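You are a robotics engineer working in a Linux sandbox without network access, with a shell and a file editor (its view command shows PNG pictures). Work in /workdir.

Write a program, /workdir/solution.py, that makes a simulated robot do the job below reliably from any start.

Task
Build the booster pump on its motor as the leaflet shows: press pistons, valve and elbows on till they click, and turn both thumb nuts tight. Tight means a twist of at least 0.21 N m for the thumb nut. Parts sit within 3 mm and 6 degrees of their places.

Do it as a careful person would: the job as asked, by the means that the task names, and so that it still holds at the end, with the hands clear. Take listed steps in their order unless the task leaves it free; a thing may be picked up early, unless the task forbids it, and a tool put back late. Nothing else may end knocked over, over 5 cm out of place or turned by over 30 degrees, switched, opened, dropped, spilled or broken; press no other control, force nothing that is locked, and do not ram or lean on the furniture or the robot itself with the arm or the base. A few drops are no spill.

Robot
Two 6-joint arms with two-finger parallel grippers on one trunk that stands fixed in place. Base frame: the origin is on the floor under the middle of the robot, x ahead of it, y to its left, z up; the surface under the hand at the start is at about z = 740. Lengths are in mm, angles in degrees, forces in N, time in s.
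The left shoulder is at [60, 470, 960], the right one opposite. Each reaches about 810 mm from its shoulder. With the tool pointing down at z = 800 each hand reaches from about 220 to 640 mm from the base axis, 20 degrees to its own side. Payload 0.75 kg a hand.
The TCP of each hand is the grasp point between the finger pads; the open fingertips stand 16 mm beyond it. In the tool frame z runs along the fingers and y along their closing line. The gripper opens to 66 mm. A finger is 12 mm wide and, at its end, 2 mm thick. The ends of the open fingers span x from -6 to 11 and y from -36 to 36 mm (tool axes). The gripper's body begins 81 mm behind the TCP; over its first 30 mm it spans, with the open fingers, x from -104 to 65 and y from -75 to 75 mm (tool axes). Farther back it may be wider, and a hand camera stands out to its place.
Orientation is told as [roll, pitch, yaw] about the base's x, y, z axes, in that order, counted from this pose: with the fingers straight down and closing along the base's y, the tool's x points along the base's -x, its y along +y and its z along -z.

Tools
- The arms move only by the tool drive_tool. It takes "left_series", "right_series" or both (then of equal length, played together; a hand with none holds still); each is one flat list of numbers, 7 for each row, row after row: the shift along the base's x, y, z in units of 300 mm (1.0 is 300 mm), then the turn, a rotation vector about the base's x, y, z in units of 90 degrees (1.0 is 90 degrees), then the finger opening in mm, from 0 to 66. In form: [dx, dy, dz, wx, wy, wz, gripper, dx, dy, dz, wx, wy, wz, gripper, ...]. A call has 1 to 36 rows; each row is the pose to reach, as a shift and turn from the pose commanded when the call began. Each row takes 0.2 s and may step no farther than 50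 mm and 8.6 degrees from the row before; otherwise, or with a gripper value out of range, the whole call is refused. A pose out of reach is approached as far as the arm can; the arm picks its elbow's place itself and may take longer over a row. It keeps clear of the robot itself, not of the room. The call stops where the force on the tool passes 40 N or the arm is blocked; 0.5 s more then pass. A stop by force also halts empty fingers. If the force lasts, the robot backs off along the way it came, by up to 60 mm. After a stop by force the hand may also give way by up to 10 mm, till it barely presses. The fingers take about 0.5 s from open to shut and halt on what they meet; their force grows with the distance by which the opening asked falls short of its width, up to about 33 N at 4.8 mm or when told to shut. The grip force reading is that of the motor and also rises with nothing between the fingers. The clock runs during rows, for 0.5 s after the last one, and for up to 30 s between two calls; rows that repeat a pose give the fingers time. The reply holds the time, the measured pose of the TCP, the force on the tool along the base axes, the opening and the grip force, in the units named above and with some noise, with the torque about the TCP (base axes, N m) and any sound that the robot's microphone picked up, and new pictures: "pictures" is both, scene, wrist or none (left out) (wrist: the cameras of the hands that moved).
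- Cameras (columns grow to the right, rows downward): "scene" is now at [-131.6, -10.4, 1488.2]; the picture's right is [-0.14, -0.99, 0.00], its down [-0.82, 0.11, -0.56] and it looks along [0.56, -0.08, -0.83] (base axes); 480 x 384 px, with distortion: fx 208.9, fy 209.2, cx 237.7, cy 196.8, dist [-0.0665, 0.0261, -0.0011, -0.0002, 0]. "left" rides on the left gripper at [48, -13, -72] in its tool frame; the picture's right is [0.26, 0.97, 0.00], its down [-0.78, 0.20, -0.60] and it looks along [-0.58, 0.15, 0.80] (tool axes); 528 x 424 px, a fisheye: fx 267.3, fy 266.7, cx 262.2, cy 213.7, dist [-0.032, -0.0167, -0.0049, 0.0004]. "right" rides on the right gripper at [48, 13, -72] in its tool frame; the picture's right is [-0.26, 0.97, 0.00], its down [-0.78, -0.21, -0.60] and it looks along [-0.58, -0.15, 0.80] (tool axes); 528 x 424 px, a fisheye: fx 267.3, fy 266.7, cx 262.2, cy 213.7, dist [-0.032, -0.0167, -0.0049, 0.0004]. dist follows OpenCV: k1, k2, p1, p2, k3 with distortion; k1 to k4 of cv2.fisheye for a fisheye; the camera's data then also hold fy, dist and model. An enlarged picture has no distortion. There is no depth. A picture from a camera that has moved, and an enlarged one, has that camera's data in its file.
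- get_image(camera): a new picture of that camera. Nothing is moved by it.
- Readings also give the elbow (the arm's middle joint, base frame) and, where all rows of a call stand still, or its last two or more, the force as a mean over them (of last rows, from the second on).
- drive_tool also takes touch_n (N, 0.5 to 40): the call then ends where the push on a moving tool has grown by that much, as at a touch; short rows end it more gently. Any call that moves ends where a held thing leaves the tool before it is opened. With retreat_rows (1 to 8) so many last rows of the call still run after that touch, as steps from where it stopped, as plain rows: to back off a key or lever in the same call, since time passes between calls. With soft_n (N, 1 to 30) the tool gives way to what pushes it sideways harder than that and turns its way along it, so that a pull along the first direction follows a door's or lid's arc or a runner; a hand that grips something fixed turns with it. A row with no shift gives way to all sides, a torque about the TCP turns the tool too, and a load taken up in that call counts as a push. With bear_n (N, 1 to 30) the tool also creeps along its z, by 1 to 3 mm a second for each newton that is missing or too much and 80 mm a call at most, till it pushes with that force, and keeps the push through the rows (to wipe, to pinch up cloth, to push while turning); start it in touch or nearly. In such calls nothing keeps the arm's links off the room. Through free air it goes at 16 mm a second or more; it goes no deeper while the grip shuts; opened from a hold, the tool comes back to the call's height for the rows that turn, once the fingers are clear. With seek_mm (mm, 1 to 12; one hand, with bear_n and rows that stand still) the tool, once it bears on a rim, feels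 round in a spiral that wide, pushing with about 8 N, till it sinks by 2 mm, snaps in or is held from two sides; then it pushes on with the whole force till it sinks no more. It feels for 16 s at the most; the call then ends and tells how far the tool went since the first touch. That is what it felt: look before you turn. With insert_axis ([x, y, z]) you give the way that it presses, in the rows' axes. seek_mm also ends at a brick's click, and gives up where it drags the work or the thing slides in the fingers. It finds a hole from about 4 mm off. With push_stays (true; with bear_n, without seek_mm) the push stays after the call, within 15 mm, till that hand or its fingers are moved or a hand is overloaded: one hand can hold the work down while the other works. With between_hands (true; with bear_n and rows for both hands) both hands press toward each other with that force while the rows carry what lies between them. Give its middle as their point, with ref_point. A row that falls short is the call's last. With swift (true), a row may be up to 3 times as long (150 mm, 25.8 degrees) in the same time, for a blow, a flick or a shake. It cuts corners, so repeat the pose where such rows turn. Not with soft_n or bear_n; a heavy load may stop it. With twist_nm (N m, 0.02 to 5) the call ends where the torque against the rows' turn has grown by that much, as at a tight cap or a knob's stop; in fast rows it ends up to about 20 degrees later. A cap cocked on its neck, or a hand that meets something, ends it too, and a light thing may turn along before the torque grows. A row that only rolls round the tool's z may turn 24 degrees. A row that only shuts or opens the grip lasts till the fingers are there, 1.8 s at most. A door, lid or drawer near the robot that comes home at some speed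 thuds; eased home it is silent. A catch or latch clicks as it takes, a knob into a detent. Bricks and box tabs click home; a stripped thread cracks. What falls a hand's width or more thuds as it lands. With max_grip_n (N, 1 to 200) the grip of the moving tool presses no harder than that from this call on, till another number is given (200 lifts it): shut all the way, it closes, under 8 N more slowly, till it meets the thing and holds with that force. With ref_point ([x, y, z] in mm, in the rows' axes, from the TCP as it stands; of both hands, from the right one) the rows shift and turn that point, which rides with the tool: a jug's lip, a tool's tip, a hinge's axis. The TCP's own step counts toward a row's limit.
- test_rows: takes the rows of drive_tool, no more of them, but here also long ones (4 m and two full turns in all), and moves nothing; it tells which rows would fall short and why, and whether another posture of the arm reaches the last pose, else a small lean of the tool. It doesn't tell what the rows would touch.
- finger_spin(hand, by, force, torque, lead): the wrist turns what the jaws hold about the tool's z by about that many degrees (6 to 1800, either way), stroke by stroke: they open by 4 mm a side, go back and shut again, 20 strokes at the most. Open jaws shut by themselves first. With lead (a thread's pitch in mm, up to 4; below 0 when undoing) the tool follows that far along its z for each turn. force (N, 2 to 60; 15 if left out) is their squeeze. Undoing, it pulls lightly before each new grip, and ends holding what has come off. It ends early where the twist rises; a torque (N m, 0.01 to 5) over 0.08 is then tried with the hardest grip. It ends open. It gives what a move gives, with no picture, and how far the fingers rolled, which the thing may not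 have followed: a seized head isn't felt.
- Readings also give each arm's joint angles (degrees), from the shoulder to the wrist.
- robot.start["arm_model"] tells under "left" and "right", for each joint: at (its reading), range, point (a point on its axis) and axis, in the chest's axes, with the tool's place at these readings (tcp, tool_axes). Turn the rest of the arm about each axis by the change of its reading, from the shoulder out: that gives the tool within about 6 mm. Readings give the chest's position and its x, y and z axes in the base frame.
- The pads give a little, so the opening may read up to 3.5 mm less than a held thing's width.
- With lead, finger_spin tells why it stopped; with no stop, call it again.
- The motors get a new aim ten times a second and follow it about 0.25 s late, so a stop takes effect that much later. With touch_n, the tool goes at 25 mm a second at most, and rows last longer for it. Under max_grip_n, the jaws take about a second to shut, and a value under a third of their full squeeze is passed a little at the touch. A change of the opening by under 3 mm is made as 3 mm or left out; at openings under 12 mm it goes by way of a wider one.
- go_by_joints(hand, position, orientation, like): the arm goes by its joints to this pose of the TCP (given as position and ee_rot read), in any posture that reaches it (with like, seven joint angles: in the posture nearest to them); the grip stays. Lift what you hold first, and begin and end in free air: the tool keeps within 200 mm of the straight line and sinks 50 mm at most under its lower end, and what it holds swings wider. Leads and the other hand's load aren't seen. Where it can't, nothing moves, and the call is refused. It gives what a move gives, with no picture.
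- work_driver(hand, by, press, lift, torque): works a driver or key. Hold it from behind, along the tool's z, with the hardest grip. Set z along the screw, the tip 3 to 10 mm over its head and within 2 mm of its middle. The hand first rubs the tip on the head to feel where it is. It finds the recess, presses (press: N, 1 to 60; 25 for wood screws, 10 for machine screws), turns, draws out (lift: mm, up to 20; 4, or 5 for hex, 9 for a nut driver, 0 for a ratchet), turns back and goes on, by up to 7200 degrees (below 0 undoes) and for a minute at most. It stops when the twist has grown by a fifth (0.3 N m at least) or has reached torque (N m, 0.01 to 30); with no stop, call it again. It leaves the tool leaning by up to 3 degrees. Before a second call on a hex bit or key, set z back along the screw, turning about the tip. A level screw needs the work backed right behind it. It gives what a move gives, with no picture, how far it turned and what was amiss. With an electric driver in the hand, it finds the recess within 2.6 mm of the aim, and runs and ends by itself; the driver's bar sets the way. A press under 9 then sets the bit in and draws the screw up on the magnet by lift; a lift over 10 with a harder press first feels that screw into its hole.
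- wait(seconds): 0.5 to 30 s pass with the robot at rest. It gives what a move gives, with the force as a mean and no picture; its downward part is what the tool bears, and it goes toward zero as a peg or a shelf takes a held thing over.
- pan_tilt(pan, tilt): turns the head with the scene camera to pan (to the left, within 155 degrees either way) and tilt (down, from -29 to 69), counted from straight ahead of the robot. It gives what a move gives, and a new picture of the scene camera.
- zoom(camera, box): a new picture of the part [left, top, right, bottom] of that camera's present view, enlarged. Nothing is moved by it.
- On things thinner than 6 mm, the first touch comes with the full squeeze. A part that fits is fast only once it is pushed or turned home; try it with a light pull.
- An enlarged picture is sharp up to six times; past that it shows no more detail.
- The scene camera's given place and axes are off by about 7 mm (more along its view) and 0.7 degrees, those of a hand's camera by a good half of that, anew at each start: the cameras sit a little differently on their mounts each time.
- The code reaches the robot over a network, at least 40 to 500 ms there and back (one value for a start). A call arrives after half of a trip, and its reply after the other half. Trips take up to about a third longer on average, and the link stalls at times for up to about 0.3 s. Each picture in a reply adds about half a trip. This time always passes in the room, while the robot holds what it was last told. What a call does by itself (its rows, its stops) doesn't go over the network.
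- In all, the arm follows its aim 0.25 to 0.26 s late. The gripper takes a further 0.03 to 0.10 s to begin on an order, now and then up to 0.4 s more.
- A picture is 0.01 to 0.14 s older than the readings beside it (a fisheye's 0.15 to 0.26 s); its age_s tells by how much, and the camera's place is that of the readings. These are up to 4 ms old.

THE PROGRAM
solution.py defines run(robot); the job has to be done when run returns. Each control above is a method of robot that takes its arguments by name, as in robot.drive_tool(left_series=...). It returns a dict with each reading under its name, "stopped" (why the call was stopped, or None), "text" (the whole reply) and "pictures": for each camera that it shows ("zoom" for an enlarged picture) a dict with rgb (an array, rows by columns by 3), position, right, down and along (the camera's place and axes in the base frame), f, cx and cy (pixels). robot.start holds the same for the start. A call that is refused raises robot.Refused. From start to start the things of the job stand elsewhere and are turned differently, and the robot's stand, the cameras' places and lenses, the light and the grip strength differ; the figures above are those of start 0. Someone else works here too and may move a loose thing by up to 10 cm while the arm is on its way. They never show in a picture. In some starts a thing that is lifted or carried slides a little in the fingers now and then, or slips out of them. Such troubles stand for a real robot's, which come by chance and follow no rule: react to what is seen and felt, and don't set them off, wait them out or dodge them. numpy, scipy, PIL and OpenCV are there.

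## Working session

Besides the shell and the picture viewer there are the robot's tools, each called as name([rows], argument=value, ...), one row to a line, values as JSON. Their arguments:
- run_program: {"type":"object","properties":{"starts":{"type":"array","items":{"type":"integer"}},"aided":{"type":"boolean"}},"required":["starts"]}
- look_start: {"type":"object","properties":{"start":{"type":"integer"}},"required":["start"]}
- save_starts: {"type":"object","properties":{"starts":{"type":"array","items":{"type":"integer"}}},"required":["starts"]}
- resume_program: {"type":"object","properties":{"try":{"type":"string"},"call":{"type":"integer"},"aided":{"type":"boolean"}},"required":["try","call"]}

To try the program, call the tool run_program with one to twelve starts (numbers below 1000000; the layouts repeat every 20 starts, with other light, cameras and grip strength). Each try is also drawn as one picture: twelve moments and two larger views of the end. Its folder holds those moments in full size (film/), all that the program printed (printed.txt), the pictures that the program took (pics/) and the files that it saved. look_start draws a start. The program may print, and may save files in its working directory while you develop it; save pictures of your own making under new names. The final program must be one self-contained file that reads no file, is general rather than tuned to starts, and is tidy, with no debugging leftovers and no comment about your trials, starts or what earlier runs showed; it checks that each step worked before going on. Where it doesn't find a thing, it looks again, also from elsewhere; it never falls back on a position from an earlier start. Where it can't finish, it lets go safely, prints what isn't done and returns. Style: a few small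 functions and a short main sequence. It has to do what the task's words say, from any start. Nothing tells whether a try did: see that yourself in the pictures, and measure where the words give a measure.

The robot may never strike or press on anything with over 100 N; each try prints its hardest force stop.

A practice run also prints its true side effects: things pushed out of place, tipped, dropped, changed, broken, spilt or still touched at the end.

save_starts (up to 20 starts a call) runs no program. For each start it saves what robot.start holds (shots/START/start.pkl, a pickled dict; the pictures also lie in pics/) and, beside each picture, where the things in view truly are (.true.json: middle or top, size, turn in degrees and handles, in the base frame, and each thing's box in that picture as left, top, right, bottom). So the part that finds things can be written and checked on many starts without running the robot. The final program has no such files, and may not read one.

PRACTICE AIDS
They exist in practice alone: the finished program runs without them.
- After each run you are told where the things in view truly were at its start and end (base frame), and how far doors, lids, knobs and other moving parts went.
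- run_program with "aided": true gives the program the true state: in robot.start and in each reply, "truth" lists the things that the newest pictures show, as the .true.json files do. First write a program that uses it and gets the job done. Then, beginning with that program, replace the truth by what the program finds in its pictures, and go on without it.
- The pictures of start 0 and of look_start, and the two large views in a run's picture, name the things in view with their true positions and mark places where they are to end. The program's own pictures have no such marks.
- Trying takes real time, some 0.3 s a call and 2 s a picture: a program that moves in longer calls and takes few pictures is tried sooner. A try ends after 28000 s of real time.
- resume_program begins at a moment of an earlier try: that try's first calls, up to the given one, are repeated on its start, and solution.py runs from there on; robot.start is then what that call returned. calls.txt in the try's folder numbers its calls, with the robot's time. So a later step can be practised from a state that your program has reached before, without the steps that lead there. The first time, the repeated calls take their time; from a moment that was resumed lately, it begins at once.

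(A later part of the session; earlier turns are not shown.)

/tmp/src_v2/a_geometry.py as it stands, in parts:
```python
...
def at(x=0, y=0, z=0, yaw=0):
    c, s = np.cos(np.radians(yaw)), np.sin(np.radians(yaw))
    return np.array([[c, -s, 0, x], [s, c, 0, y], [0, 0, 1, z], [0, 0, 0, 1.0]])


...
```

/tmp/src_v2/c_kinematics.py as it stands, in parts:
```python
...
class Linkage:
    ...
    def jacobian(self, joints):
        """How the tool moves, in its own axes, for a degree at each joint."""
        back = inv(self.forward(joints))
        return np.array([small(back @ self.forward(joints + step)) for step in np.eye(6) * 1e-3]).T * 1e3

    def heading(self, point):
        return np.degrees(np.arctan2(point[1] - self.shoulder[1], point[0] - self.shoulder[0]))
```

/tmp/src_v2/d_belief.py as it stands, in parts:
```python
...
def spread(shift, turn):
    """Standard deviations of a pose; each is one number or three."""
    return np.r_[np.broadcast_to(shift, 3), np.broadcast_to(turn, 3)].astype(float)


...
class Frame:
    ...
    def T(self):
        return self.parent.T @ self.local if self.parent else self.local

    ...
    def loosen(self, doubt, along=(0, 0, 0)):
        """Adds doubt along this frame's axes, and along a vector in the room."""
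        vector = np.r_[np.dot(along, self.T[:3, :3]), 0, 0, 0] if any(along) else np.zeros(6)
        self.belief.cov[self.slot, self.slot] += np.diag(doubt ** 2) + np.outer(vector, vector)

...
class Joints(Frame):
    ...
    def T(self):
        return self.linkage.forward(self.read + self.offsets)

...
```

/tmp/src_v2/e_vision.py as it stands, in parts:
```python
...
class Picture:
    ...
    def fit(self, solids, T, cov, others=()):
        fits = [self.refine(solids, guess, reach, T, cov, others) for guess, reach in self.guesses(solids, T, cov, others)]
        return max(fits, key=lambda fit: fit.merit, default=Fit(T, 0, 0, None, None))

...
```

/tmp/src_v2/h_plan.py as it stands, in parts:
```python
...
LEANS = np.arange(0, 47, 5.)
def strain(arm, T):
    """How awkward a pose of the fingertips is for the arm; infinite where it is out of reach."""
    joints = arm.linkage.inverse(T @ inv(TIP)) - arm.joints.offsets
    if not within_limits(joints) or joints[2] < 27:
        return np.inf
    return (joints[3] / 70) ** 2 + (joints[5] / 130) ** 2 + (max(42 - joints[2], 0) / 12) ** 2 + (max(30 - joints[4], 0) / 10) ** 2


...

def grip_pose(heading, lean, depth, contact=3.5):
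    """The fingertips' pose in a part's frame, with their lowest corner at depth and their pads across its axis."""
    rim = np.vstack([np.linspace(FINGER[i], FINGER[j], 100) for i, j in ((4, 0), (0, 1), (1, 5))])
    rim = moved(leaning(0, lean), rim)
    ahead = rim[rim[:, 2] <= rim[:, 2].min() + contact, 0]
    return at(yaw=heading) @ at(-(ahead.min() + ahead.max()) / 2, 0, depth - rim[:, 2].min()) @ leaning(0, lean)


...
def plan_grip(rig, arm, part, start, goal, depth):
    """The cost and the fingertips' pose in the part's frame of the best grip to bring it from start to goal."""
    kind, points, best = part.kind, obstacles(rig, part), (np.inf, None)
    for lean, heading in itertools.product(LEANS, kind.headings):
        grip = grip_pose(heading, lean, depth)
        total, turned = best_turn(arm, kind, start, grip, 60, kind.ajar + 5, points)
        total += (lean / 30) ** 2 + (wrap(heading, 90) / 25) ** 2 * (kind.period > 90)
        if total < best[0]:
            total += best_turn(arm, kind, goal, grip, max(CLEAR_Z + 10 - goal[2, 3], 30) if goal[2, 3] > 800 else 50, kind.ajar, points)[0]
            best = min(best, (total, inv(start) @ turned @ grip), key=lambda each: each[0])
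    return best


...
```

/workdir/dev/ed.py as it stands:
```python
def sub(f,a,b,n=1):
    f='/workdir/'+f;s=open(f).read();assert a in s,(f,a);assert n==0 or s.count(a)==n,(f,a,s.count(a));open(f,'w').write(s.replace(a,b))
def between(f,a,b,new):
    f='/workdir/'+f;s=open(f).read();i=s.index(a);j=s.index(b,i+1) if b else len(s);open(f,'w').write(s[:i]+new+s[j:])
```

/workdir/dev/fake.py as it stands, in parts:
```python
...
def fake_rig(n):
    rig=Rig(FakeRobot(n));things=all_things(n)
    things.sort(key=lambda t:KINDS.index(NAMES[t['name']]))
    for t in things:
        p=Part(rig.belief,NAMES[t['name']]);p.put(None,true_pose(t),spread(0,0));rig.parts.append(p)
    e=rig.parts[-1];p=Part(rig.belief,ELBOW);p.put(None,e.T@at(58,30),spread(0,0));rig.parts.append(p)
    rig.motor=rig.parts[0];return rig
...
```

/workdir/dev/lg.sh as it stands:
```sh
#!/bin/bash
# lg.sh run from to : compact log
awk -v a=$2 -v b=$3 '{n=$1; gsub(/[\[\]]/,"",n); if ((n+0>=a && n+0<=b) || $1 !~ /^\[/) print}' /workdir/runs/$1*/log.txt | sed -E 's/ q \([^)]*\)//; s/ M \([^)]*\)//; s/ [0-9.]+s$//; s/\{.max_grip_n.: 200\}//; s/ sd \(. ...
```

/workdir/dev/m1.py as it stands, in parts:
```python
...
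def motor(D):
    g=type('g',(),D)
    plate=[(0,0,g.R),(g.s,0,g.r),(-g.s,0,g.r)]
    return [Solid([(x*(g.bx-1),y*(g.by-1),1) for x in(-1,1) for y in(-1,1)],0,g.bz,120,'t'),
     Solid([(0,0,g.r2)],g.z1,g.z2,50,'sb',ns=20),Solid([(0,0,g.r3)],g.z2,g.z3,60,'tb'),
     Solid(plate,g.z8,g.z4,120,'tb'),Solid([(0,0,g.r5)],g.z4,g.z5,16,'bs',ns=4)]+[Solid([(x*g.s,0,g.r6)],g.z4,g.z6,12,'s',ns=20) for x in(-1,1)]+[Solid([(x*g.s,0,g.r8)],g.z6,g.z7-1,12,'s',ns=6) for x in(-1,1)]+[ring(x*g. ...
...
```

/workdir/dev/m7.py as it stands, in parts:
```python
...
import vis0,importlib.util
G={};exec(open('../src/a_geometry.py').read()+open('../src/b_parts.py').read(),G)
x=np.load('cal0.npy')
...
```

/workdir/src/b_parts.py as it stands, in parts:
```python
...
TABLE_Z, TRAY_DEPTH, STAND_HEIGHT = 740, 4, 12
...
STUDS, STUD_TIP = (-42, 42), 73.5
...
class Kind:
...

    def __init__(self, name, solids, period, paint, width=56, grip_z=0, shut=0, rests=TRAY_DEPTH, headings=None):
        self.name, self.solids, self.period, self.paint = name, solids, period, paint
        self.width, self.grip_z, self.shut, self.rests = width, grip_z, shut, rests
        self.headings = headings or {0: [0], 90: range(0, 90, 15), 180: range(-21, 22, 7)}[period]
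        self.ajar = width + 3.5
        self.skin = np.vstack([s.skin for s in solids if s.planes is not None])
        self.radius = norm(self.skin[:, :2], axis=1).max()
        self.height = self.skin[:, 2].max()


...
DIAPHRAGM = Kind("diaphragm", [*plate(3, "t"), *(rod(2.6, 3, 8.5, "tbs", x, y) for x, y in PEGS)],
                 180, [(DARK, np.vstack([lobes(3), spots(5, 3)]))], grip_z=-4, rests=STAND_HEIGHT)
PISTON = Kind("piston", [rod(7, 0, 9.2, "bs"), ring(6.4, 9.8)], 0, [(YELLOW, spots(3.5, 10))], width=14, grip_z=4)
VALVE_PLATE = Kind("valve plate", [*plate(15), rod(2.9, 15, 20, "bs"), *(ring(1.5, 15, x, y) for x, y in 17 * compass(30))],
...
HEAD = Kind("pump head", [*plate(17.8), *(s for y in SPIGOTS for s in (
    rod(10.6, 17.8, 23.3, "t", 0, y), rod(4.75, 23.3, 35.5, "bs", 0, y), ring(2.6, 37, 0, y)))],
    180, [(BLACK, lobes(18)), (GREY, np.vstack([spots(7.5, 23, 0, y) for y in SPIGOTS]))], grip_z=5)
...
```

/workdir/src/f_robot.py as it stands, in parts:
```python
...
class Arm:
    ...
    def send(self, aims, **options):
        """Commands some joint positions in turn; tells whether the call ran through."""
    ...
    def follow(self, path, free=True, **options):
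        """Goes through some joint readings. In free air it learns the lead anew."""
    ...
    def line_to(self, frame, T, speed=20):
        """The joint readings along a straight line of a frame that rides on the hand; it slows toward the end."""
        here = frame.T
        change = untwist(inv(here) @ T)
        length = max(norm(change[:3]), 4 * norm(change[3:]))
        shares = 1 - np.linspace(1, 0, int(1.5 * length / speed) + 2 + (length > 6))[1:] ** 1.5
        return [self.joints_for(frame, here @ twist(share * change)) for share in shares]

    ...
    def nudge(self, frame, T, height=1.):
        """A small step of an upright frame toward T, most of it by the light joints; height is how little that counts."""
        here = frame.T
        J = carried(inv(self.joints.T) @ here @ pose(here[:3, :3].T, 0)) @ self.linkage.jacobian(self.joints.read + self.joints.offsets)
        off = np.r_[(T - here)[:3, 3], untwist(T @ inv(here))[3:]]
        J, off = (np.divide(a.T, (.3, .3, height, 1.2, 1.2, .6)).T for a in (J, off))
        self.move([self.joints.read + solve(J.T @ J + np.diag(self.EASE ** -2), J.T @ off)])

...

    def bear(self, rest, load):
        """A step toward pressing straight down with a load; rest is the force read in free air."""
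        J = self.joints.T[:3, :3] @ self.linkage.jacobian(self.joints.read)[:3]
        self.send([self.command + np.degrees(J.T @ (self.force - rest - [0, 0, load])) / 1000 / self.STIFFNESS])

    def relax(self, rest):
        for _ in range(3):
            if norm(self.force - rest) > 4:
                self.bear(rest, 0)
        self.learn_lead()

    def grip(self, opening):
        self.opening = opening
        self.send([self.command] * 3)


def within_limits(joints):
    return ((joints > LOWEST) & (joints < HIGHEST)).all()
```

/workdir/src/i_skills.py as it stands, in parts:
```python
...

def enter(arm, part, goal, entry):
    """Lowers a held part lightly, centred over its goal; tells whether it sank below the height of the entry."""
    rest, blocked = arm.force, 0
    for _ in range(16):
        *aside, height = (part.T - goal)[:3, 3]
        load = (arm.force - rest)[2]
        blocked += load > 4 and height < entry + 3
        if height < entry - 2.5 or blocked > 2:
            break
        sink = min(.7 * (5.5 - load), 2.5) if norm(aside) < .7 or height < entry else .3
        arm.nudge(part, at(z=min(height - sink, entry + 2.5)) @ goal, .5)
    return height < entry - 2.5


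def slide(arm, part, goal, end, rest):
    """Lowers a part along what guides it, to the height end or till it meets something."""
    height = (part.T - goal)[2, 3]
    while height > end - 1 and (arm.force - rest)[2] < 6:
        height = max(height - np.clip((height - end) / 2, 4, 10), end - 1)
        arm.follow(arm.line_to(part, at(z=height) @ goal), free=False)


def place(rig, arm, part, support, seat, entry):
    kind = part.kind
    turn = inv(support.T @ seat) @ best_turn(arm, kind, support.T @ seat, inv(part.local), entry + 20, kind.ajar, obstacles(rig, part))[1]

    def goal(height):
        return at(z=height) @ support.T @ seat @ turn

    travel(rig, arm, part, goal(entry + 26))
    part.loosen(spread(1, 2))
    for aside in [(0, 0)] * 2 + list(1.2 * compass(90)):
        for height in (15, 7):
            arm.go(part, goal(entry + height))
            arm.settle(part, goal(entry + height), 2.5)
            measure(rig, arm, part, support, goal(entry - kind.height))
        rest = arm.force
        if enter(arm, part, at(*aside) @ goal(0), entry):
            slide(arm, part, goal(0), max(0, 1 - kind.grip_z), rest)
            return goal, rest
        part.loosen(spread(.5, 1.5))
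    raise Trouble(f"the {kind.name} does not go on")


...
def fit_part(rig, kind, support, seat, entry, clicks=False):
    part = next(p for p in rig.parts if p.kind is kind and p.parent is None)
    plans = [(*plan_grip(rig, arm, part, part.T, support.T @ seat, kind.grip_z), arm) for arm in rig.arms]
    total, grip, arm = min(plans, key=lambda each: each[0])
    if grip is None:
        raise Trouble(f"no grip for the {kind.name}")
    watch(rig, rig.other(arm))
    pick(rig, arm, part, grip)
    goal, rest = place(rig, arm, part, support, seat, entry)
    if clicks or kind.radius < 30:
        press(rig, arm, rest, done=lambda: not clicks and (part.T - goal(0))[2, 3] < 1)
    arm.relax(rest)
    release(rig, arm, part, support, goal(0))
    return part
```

View /tmp/m.png

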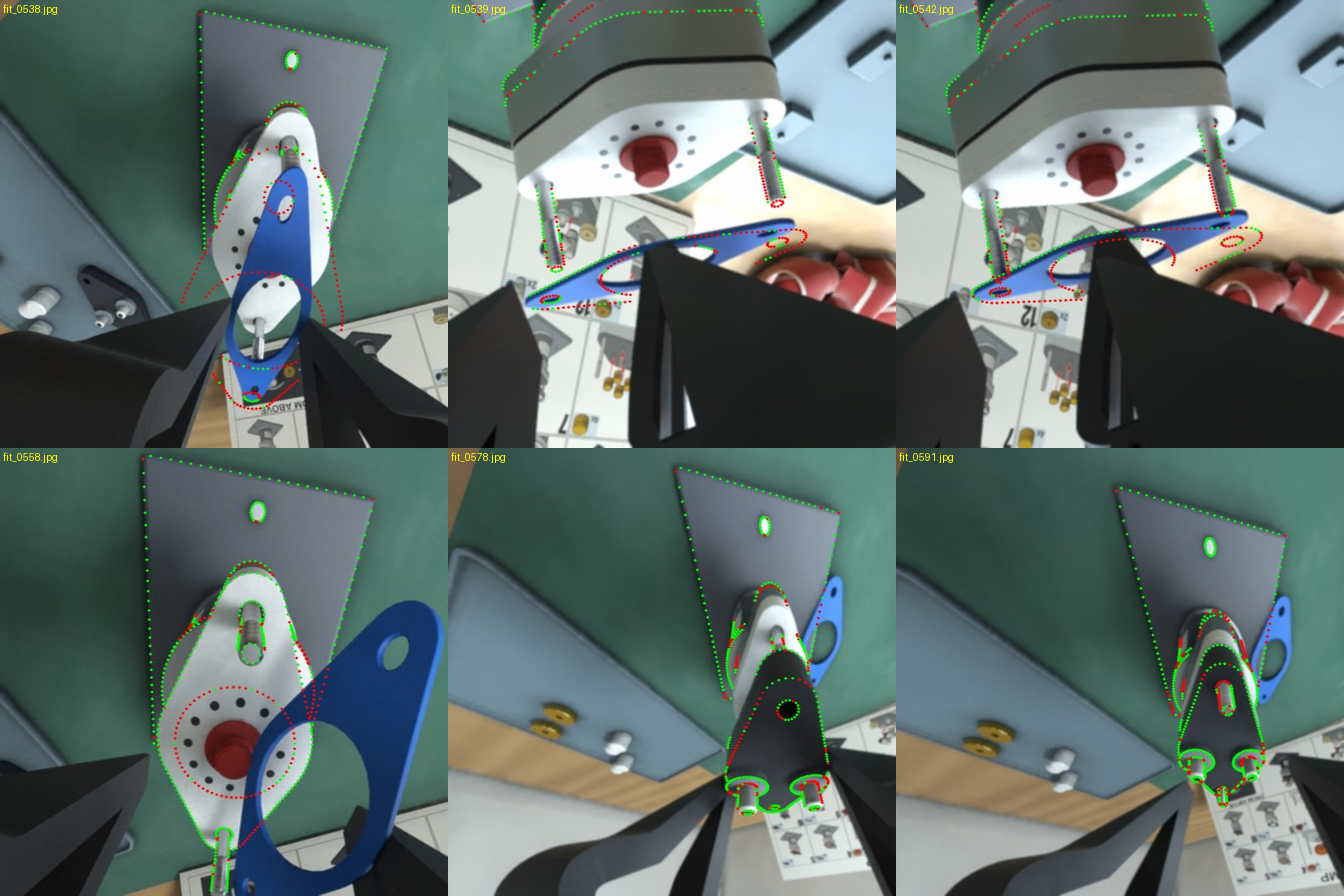

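```bash
cd /workdir && grep "diaphragm to" runs/012_start0/log.txt | grep -o " g [0-9.]*" | sort | uniq -c; cd dev && python3 - <<'E'
from ed import *
f='src/f_robot.py'
between(f,'    def bear(','    def grip(','''    def bear(self, rest, load):
        """A step toward pressing straight down with a load."""
        J = self.joints.T[:3, :3] @ self.linkage.jacobian(self.joints.read)[:3]
        self.send([self.command + np.degrees(J.T @ (self.force - rest.force - [0, 0, load])) / 1000 / self.STIFFNESS])

    def rest(self):
        """The readings in free air, to compare with later."""
        return Rest(self.force, self.torque, self.lead)

    def load(self, rest):
        return (self.force - rest.force)[2]

    def relax(self, rest):
        self.aim, self.lead, self.way = self.joints.read, rest.lead, np.zeros(6)
        self.follow([self.aim], free=False)

''')
sub(f,'def within_limits','Rest = collections.namedtuple("Rest", "force torque lead")\n\n\ndef within_limits')
f='src/b_parts.py'
sub(f,'shut=0, rests=TRAY_DEPTH, headings=None):','shut=0, rests=TRAY_DEPTH,\n                 headings=None, walls=(0,)):')
sub(f,'self.ajar = width + 3.5','self.walls, self.ajar = walls, max(width + 3.5, 13)')
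sub(f,'''              grip_z=-4, rests=STAND_HEIGHT)
HEAD''','''              width=6.2, grip_z=-2.5, rests=STAND_HEIGHT, walls=(-24.9, 24.9))
HEAD''')
f='src/h_plan.py'
sub(f,'def grip_pose(heading, lean, depth, contact=3.5):','def grip_pose(heading, lean, depth, wall=0, contact=3.5):')
sub(f,'/ 2, 0, depth - rim','/ 2, wall, depth - rim')
sub(f,'''    for lean, heading in itertools.product(LEANS, kind.headings):
        grip = grip_pose(heading, lean, depth)''','''    for lean, heading, wall in itertools.product(LEANS, kind.headings, kind.walls):
        grip = grip_pose(heading, lean, depth, wall)''')
f='src/i_skills.py'
between(f,'def enter(','def place(','''def enter(arm, part, goal, entry):
    """Lowers a held part lightly, centred over its goal; tells whether it sank below the height of the entry."""
    rest, blocked, before = arm.rest(), 0, 0
    for _ in range(16):
        *aside, height = (part.T - goal)[:3, 3]
        if entry + 1.5 < height < before - 1:
            rest = arm.rest()
        blocked, before = blocked + (arm.load(rest) > 4.5), height
        if height < entry - 2.5 or blocked > 2:
            break
        sink = max(height - entry - 2, 2.5 if norm(aside) < .7 or height < entry else .3)
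        arm.nudge(part, at(z=height - min(sink, .7 * (6 - arm.load(rest)))) @ goal, .5)
    return height < entry - 2.5, rest


def slide(arm, part, goal, end, rest):
    """Lowers a part along what guides it, to the height end or till it meets something."""
    height = (part.T - goal)[2, 3]
    while (part.T - goal)[2, 3] > end + .5 and height > end - 6 and arm.load(rest) < 6:
        height -= np.clip(((part.T - goal)[2, 3] - end) / 2, 3, 10)
        arm.follow(arm.line_to(part, at(z=height) @ goal), free=False)


''')
sub(f,'''        rest = arm.force
        if enter(arm, part, at(*aside) @ goal(0), entry):
''','''        entered, rest = enter(arm, part, at(*aside) @ goal(0), entry)
        if entered:
''')
sub(f,'''        part.loosen(spread(.5, 1.5))
''','''        arm.relax(rest)
        part.loosen(spread(.5, 1.5))
''')
E
cat > x1.py <<'E'
E
python3 p1.py 2>&1 | cut -c1-200 | sed -E 's/( pist:[^ ]* *[0-9.]*\/ *[0-9]*){3}//' ; cd .. && python3 dev/build.py dev "stop=12,resume=('028_start0',10)" dev/x0.py
```

```text
     31  g 54.7
[ 442.01 -349.92  744.      1.  ]
 0 cam :r 4.8/35 wobb:r 3.5/15 driv:l 3.0/10 diap:l 4.1/10 pist:r 8.9/20 valv:l 2.0/10 outl:r 2.0/10 head:l 2.2/ 5 pump:r 5.0/20
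 1 cam :r 4.7/35 wobb:r 4.8/25 driv:l 2.9/10 diap:l 4.2/10 pist:r 5.3/20 valv:l 2.0/10 outl:r 2.4/15 head:l 2.2/10 pump:r11.2/40
 2 cam :r 1.2/ 5 wobb:r 1.3/ 5 driv:l 6.0/40 diap:l 9.2/35 pist:r 4.8/10 valv:l10.2/40 outl:r 1.4/ 5 head:l 4.5/30 pump:r 1.7/ 5
 3 cam :r 4.8/35 wobb:r 4.7/30 driv:l 3.2/10 diap:l 4.3/15 pist:r12.6/30 valv:l 2.4/15 outl:r 3.0/25 head:l 2.3/10 pump:r10.5/40
 4 cam :r 2.1/15 wobb:r 2.0/15 driv:l 4.9/35 diap:l 7.1/35 pist:r 4.8/15 valv:l 5.5/35 outl:r 1.7/15 head:l 4.2/30 pump:r 2.7/20
 5 cam :r 5.1/35 wobb:r 3.8/30 driv:l 6.1/35 diap:l 8.1/35 pist:r 7.1/30 valv:l 6.5/35 outl:r 3.8/30 head:l 5.0/30 pump:r 4.4/30
 6 cam :r 4.4/35 wobb:r 6.7/35 driv:l 4.9/35 diap:l 7.3/35 pist:r 9.5/25 valv:l 6.0/35 outl:r 2.1/20 head:l 7.0/40 pump:   -    
 7 cam :r 3.8/25 wobb:r 2.8/25 driv:l 4.3/25 diap:l 6.0/25 pist:r 9.7/25 valv:l 4.3/25 outl:r 3.1/25 head:l 3.1/20 pump:r 3.6/25
 8 cam :r 1.2/ 0 wobb:r 1.3/ 0 driv:l 4.4/30 diap:l 6.5/25 pist:r 5.4/20 valv:l 5.0/30 outl:r 1.4/ 0 head:l 3.5/20 pump:r 1.7/ 0
 9 cam :r 1.5/10 wobb:r 1.4/10 driv:l 6.6/40 diap:l 8.4/35 pist:r 5.3/10 valv:l 6.8/35 outl:r 1.6/10 head:l 4.7/25 pump:r 1.8/10
10 cam :r 1.8/10 wobb:r 1.5/10 driv:   -     diap:l 8.4/30 pist:r 5.3/10 valv:   -     outl:r 1.9/10 head:l 5.0/20 pump:r 2.2/10
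11 cam :r 1.0/ 0 wobb:r 1.2/ 0 driv:l 8.1/40 diap:l 6.3/10 pist:r 5.2/15 valv:l 3.7/15 outl:r 1.4/ 0 head:l 2.5/ 5 pump:r 1.6/ 0
12 cam :r 2.4/20 wobb:r 1.8/20 driv:   -     diap:   -     pist:r 5.3/25 valv:   -     outl:r 2.2/20 head:   -     pump:r 2.4/20
13 cam :r 1.3/ 5 wobb:r 1.3/ 5 driv:l 5.6/40 diap:l 8.1/40 pist:r 5.0/10 valv:l 7.5/40 outl:r 1.4/ 5 head:l 5.4/30 pump:r 1.8/ 5
14 cam :r 4.7/35 wobb:r 3.7/20 driv:l 3.0/15 diap:l 4.2/15 pist:r 9.0/20 valv:l 2.5/15 outl:r 2.2/15 head:l 2.4/15 pump:r 4.5/25
15 cam :r 4.2/30 wobb:r 2.7/30 driv:   -     diap:   -     pist:r 7.8/40 valv:   -     outl:r 3.4/30 head:   -     pump:r 3.5/30
16 cam :r 4.5/25 wobb:r 3.2/25 driv:l 5.4/35 diap:l 7.6/35 pist:r 5.6/25 valv:l 5.8/35 outl:r 3.2/25 head:l 5.5/30 pump:r 3.8/25
17 cam :r 1.5/10 wobb:r 1.7/10 driv:   -     diap:r 7.8/40 pist:r 4.9/15 valv:   -     outl:r 1.5/10 head:   -     pump:r 2.2/10
18 cam :r 1.1/ 0 wobb:r 1.2/ 0 driv:   -     diap:l 8.1/35 pist:r 5.4/15 valv:l11.7/45 outl:r 1.4/ 0 head:l 6.5/25 pump:r 1.6/ 0
19 cam :r 1.8/10 wobb:r 1.8/10 driv:   -     diap:   -     pist:r 5.5/10 valv:   -     outl:r 1.5/10 head:   -     pump:r 2.5/15
```

resume_program(try="028_start0", call=523)

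```text
start 0: the program ran to its end; ended at 880 s after 75 calls; force stops 0; side effects: none; picture: runs/029_start0/film.png
truly, at the start (base frame, mm): pump motor middle [400.0, 9.0, 832.0], turned -31.0 degrees; cam bearing middle [345.0, -252.0, 750.0], turned 2.0 degrees; wobble plate middle [484.0, -285.0, 752.0], turned 2.0 degrees; drive housing middle [312.0, 335.0, 754.0], turned 1.0 degrees; diaphragm middle [314.0, 231.0, 756.0], turned 1.0 degrees; valve plate middle [438.0, 337.0, 754.0], turned 1.0 degrees; head gasket middle [440.0, 233.0, 753.0], turned 1.0 degrees; pump head middle [452.0, -212.0, 762.0], turned 2.0 degrees; piston middle [293.0, -202.0, 749.0], turned -88.0 degrees; piston middle [295.0, -254.0, 749.0], turned -88.0 degrees; piston middle [297.0, -306.0, 749.0], turned -88.0 degrees; piston middle [299.0, -358.0, 749.0], turned -88.0 degrees; outlet valve middle [343.0, -200.0, 750.0], turned -88.0 degrees; thumb nut middle [347.0, -304.0, 751.0], turned 92.0 degrees; pump elbow middle [410.0, -293.0, 761.0], turned -88.0 degrees; thumb nut middle [349.0, -356.0, 751.0], turned 92.0 degrees
truly, at the end (base frame, mm): pump motor middle [400.0, 9.0, 832.0], turned -31.0 degrees; drive housing middle [400.0, 9.0, 862.0], turned -31.0 degrees; diaphragm middle [400.0, 9.0, 876.0], turned -31.0 degrees; valve plate middle [400.0, 9.0, 885.0], turned -31.0 degrees; head gasket middle [401.0, 9.0, 892.0], turned -31.0 degrees; pump head middle [400.0, 9.0, 911.0], turned -31.0 degrees; outlet valve middle [400.0, 9.0, 896.0], turned -122.0 degrees; thumb nut middle [347.0, -304.0, 751.0], turned 92.0 degrees; pump elbow middle [410.0, -293.0, 761.0], turned -88.0 degrees; thumb nut middle [349.0, -356.0,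 751.0], turned 92.0 degrees; pump elbow middle [442.0, -350.0, 761.0], turned -88.0 degrees; pump leaflet middle [683.0, 62.0, 873.0], turned -92.0 degrees; pump plate tray middle [374.0, 286.0, 748.0], turned -89.0 degrees; pump fittings tray middle [394.0, -277.0, 748.0], turned -88.0 degrees
```

```bash
cd /workdir && cat > dev/sl.sh <<'E'
#!/bin/bash
# short log
/workdir/dev/lg.sh $1 $2 $3 200 | grep -v "^\[[0-9]*\]       " | grep -v "fit.*motor.* ok\|fit.*motor.* n 0" | sed -E 's/ to \([^)]*\)//; s/ t[0-9]+//; s/   fit//; s/ +/ /g' | cut -c1-130
E
chmod +x dev/sl.sh; dev/sl.sh 029 520 565
```

```text
[523] ==== checkpoint 10 real
[523] ==== step 10 head gasket
[523] plan left head gasket 2.1 lean 5
[523] plan right head gasket inf 
[524] R Fingers err (0.4 1.7 0.5) rot (-0.0 0.0 0.1) F (-0.7 -1.8 -2.2) g 16.0 
[525] R Fingers err (-1.2 -0.7 5.2) rot (0.5 -0.2 -0.3) F (1.4 2.2 0.6) g 16.0 
[525] -- pick
[526] L Fingers err (-5.1 1.6 0.7) rot (0.9 -1.0 -0.6) F (-2.3 1.3 0.3) g 17.9 
[527] L Fingers err (-0.2 0.1 -0.2) rot (-0.0 -0.0 0.5) F (-3.4 2.4 0.5) g 17.9 
[528] p528 left head gasket ok sh 0.99 me 0.99 n 182 d (-0.2 0.0 -0.6 -0.0 -0.0 0.1)
[529] L Fingers err (2.6 -1.4 2.5) rot (-0.4 -0.4 -0.4) F (0.9 -0.3 0.8) g 17.9 
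[530] p530 left head gasket ok sh 0.99 me 0.95 n 165 d (0.6 -0.6 1.5 -0.1 -0.0 -0.0)
[530] p530 left Fingers ok sh 0.91 me 0.90 n 162 d (0.1 -0.1 -0.0 0.0 0.0 -0.0)
[531] L Fingers err (-0.2 0.1 0.2) rot (0.0 0.1 -0.0) F (-0.2 -0.1 1.8) g 17.9 
[532] L Fingers err (-0.6 -0.1 -0.8) rot (0.1 0.2 -0.1) F (1.7 0.1 2.1) g 17.9 
[533] L tips (439.5 264.3 749.7) F (-0.5 -0.2 5.7) g 6.1 
[534] L head gasket err (-3.0 2.2 -7.1) rot (0.6 0.9 0.2) F (-0.8 0.5 -2.7) g 6.1 
[534] -- place
[535] L head gasket err (-0.4 0.7 0.3) rot (0.0 -0.0 0.2) F (0.3 -0.3 -3.1) g 6.1 
[536] L head gasket err (1.5 -1.6 3.2) rot (-0.4 -0.1 0.5) F (-2.6 2.7 -0.9) g 6.1 
[537] L head gasket err (1.6 -2.0 -3.7) rot (-0.1 -0.1 0.1) F (4.6 -6.1 1.3) g 6.1 
[538] L head gasket err (-0.7 0.7 -4.2) rot (0.6 0.5 -0.5) F (3.9 -4.1 0.5) g 6.1 
[539] L head gasket err (0.0 0.2 -1.1) rot (0.4 0.3 0.0) F (1.4 -1.8 -1.7) g 6.1 
[539] -- measure
[541] p540 left head gasket ok sh 0.90 me 0.90 n 134 d (-0.1 0.9 -1.1 -0.6 -0.1 0.3)
[541] p541 right head gasket ok sh 0.93 me 0.93 n 167 d (-0.1 0.2 0.2 -0.1 -0.2 0.0)
[542] L head gasket err (1.0 -0.3 4.9) rot (-0.7 -0.2 0.1) F (3.2 -3.6 1.5) g 6.1 
[543] L head gasket err (-0.9 1.5 0.9) rot (-0.2 0.1 -0.1) F (-0.7 1.8 -1.1) g 6.1 
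[543] -- measure
[545] p544 left head gasket ok sh 0.91 me 0.91 n 134 d (0.0 -0.1 -0.2 0.0 0.0 0.1)
[545] p545 right head gasket ok sh 0.95 me 0.92 n 189 d (-0.4 0.2 -0.6 -0.0 0.1 -0.0)
[545] -- enter
[546] L head gasket err (-0.1 -0.1 4.2) rot (-0.3 -0.2 -0.1) F (-1.5 2.4 0.6) g 6.1 
[547] L head gasket err (0.7 -1.3 0.2) rot (-0.5 -0.3 -0.2) F (1.5 -2.3 1.8) g 6.1 
[548] L head gasket err (-1.4 1.0 -0.3) rot (0.3 0.3 -0.1) F (-2.8 3.9 -0.6) g 6.1 
[549] L head gasket err (-0.4 -0.1 -1.1) rot (0.1 0.1 0.3) F (-1.4 2.1 -0.5) g 6.1 
[550] L head gasket err (0.3 -0.8 2.5) rot (-0.1 -0.0 0.3) F (0.5 -1.8 3.3) g 6.1 
[551] L head gasket err (-0.0 0.4 -0.3) rot (0.3 -0.0 -0.1) F (-2.4 2.2 0.4) g 6.1 
[552] L head gasket err (-0.1 0.4 -0.0) rot (0.5 0.2 -0.1) F (-1.9 1.5 1.5) g 6.1 
[552] -- slide
[553] L head gasket err (0.3 -0.2 -5.5) rot (0.1 0.3 -0.0) F (3.6 -4.8 2.3) g 6.1 
[554] L head gasket err (0.4 -0.3 -3.1) rot (-0.0 0.4 -0.2) F (1.7 -3.0 2.2) g 5.7 
[555] L head gasket err (0.4 -0.2 -2.9) rot (-0.1 0.3 -0.2) F (1.2 -1.9 2.7) g 5.7 
[556] L head gasket err (0.4 -0.3 -0.3) rot (-0.1 0.3 -0.2) F (-0.8 0.2 4.9) g 5.7 
[557] L head gasket err (0.5 -0.3 -1.9) rot (-0.2 0.3 -0.2) F (1.9 -1.5 1.9) g 5.7 
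[558] L tips (416.9 35.7 891.1) F (-2.4 3.7 -0.2) g 5.7 
[558] -- release
[559] L tips (417.0 35.6 891.2) F (-2.4 3.1 -1.0) g 12.9 
[560] L Fingers err (-0.6 0.2 -5.4) rot (0.2 0.3 0.2) F (-0.8 2.2 -2.1) g 12.9 
[561] p561 left head gasket ok sh 0.97 me 0.95 n 153 d (0.7 -0.6 0.9 -0.0 0.0 -0.3)
[561] ==== checkpoint 11 real
[561] ==== step 11 pump head
[561] plan left pump head inf 
[561] plan right pump head 6.3 lean 25
[562] L Fingers err (0.5 -0.6 5.3) rot (-0.3 -0.2 0.2) F (-6.4 7.0 -2.3) g 12.9 
[563] L Fingers err (0.8 1.7 2.3) rot (0.0 -0.0 -0.7) F (2.0 -2.7 0.9) g 12.9 
[563] -- pick
[564] R Fingers err (-5.3 -3.1 1.0) rot (-0.3 -0.2 -0.3) F (-2.2 -2.8 1.6) g 64.2 
[565] p565 right pump head ok sh 0.83 me 0.82 n 357 d (-0.9 -0.5 -0.1 -0.2 0.1 -0.0)
```

```bash
cd /workdir/dev; grep "checkpoint 12" ../runs/029*/log.txt; cat > p2.py <<'E'
from fake import *
for n in range(20):
    rig=fake_rig(n);s=f'{n:2}'
    for x in STUDS:
      for arm in rig.arms:
        T=rig.motor.T@at(x,0,58);h=arm.linkage.heading(T[:3,3]);best=[]
        for lean in LEANS:
            g=grip_pose(0,lean,4);ok=[d for d in range(-160,161,10) if max(strain(arm,at(*T[:3,3]+[0,0,z],h+d)@g) for z in (0,16))<7]
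            run=0
            while 0 in ok and run+10 in ok and -run-10 in ok: run+=10
            best.append((2*run,-lean))
        r,l=max(best);s+=f'  {arm.side[0]} D{norm((T[:3,3]-arm.linkage.shoulder)[:2]):.0f} {r:3d}/{-l:2.0f}'
      s+=' |'
    print(s)
E
python3 p2.py
```

```text
[598] ==== checkpoint 12 real 382s
 0  l D534 320/ 0  r D586 160/30 |  l D612 140/40  r D592 160/45 |
 1  l D616 140/45  r D613 140/40 |  l D538 320/ 0  r D603 140/30 |
 2  l D633 120/40  r D529 320/ 0 |  l D683  80/45  r D585 160/30 |
 3  l D553 320/ 0  r D621 120/30 |  l D621 120/30  r D658 100/40 |
 4  l D700  60/45  r D567 320/ 0 |  l D632 120/40  r D623 120/35 |
 5  l D688  80/45  r D626 120/35 |  l D639 120/45  r D695  60/45 |
 6  l D640 120/45  r D623 120/35 |  l D724  20/45  r D626 120/35 |
 7  l D594 160/45  r D677  80/40 |  l D639 120/45  r D601 140/30 |
 8  l D664 100/45  r D538 320/ 0 |  l D601 140/30  r D506 320/ 0 |
 9  l D613 140/40  r D620 140/45 |  l D627 120/35  r D536 320/ 0 |
10  l D639 120/45  r D621 120/30 |  l D614 140/40  r D547 320/ 0 |
11  l D571 160/ 5  r D499 320/ 0 |  l D589 160/35  r D565 320/ 0 |
12  l D694  60/40  r D571 160/ 5 |  l D723  20/45  r D649 100/35 |
13  l D644 120/45  r D528 320/ 0 |  l D707  60/45  r D571 160/ 5 |
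14  l D552 320/ 0  r D613 140/40 |  l D636 120/40  r D594 140/20 |
15  l D707  60/45  r D691  60/40 |  l D686  80/45  r D610 140/35 |
16  l D705  60/45  r D601 140/30 |  l D642 120/45  r D659 100/40 |
17  l D815   0/ 0  r D549 320/ 0 |  l D746   0/ 0  r D593 160/45 |
18  l D630 120/35  r D513 320/ 0 |  l D672  80/40  r D573 160/10 |
19  l D732   0/ 0  r D586 160/30 |  l D809   0/ 0  r D556 320/ 0 |
```

```bash
cd /workdir && ls src dev && wc -l src/*.py
```

```text
dev:
an1.py
base0.py
base1.py
build.py
cal0.npy
e1.py
e2.py
e2a.py
e3.py
e3a.py
e4.py
e4a.py
ed.py
fake.py
fits4.pkl
hooks.py
j1.py
j2.py
k1.py
k2.py
k3.py
kin0.py
lg.sh
lib.py
m1.py
m2.py
m3.py
m4.py
m5.py
m6.py
m7.py
mont.py
motorD.pkl
p1.py
p2.py
sl.sh
v1.py
v2.py
vis0.py
x0.py
x1.py

src:
a_geometry.py
b_parts.py
c_kinematics.py
d_belief.py
e_vision.py
f_robot.py
g_rig.py
h_plan.py
i_skills.py
z_main.py
  175 src/a_geometry.py
   94 src/b_parts.py
   48 src/c_kinematics.py
  129 src/d_belief.py
  217 src/e_vision.py
  173 src/f_robot.py
  127 src/g_rig.py
   92 src/h_plan.py
  123 src/i_skills.py
   32 src/z_main.py
 1210 total
```

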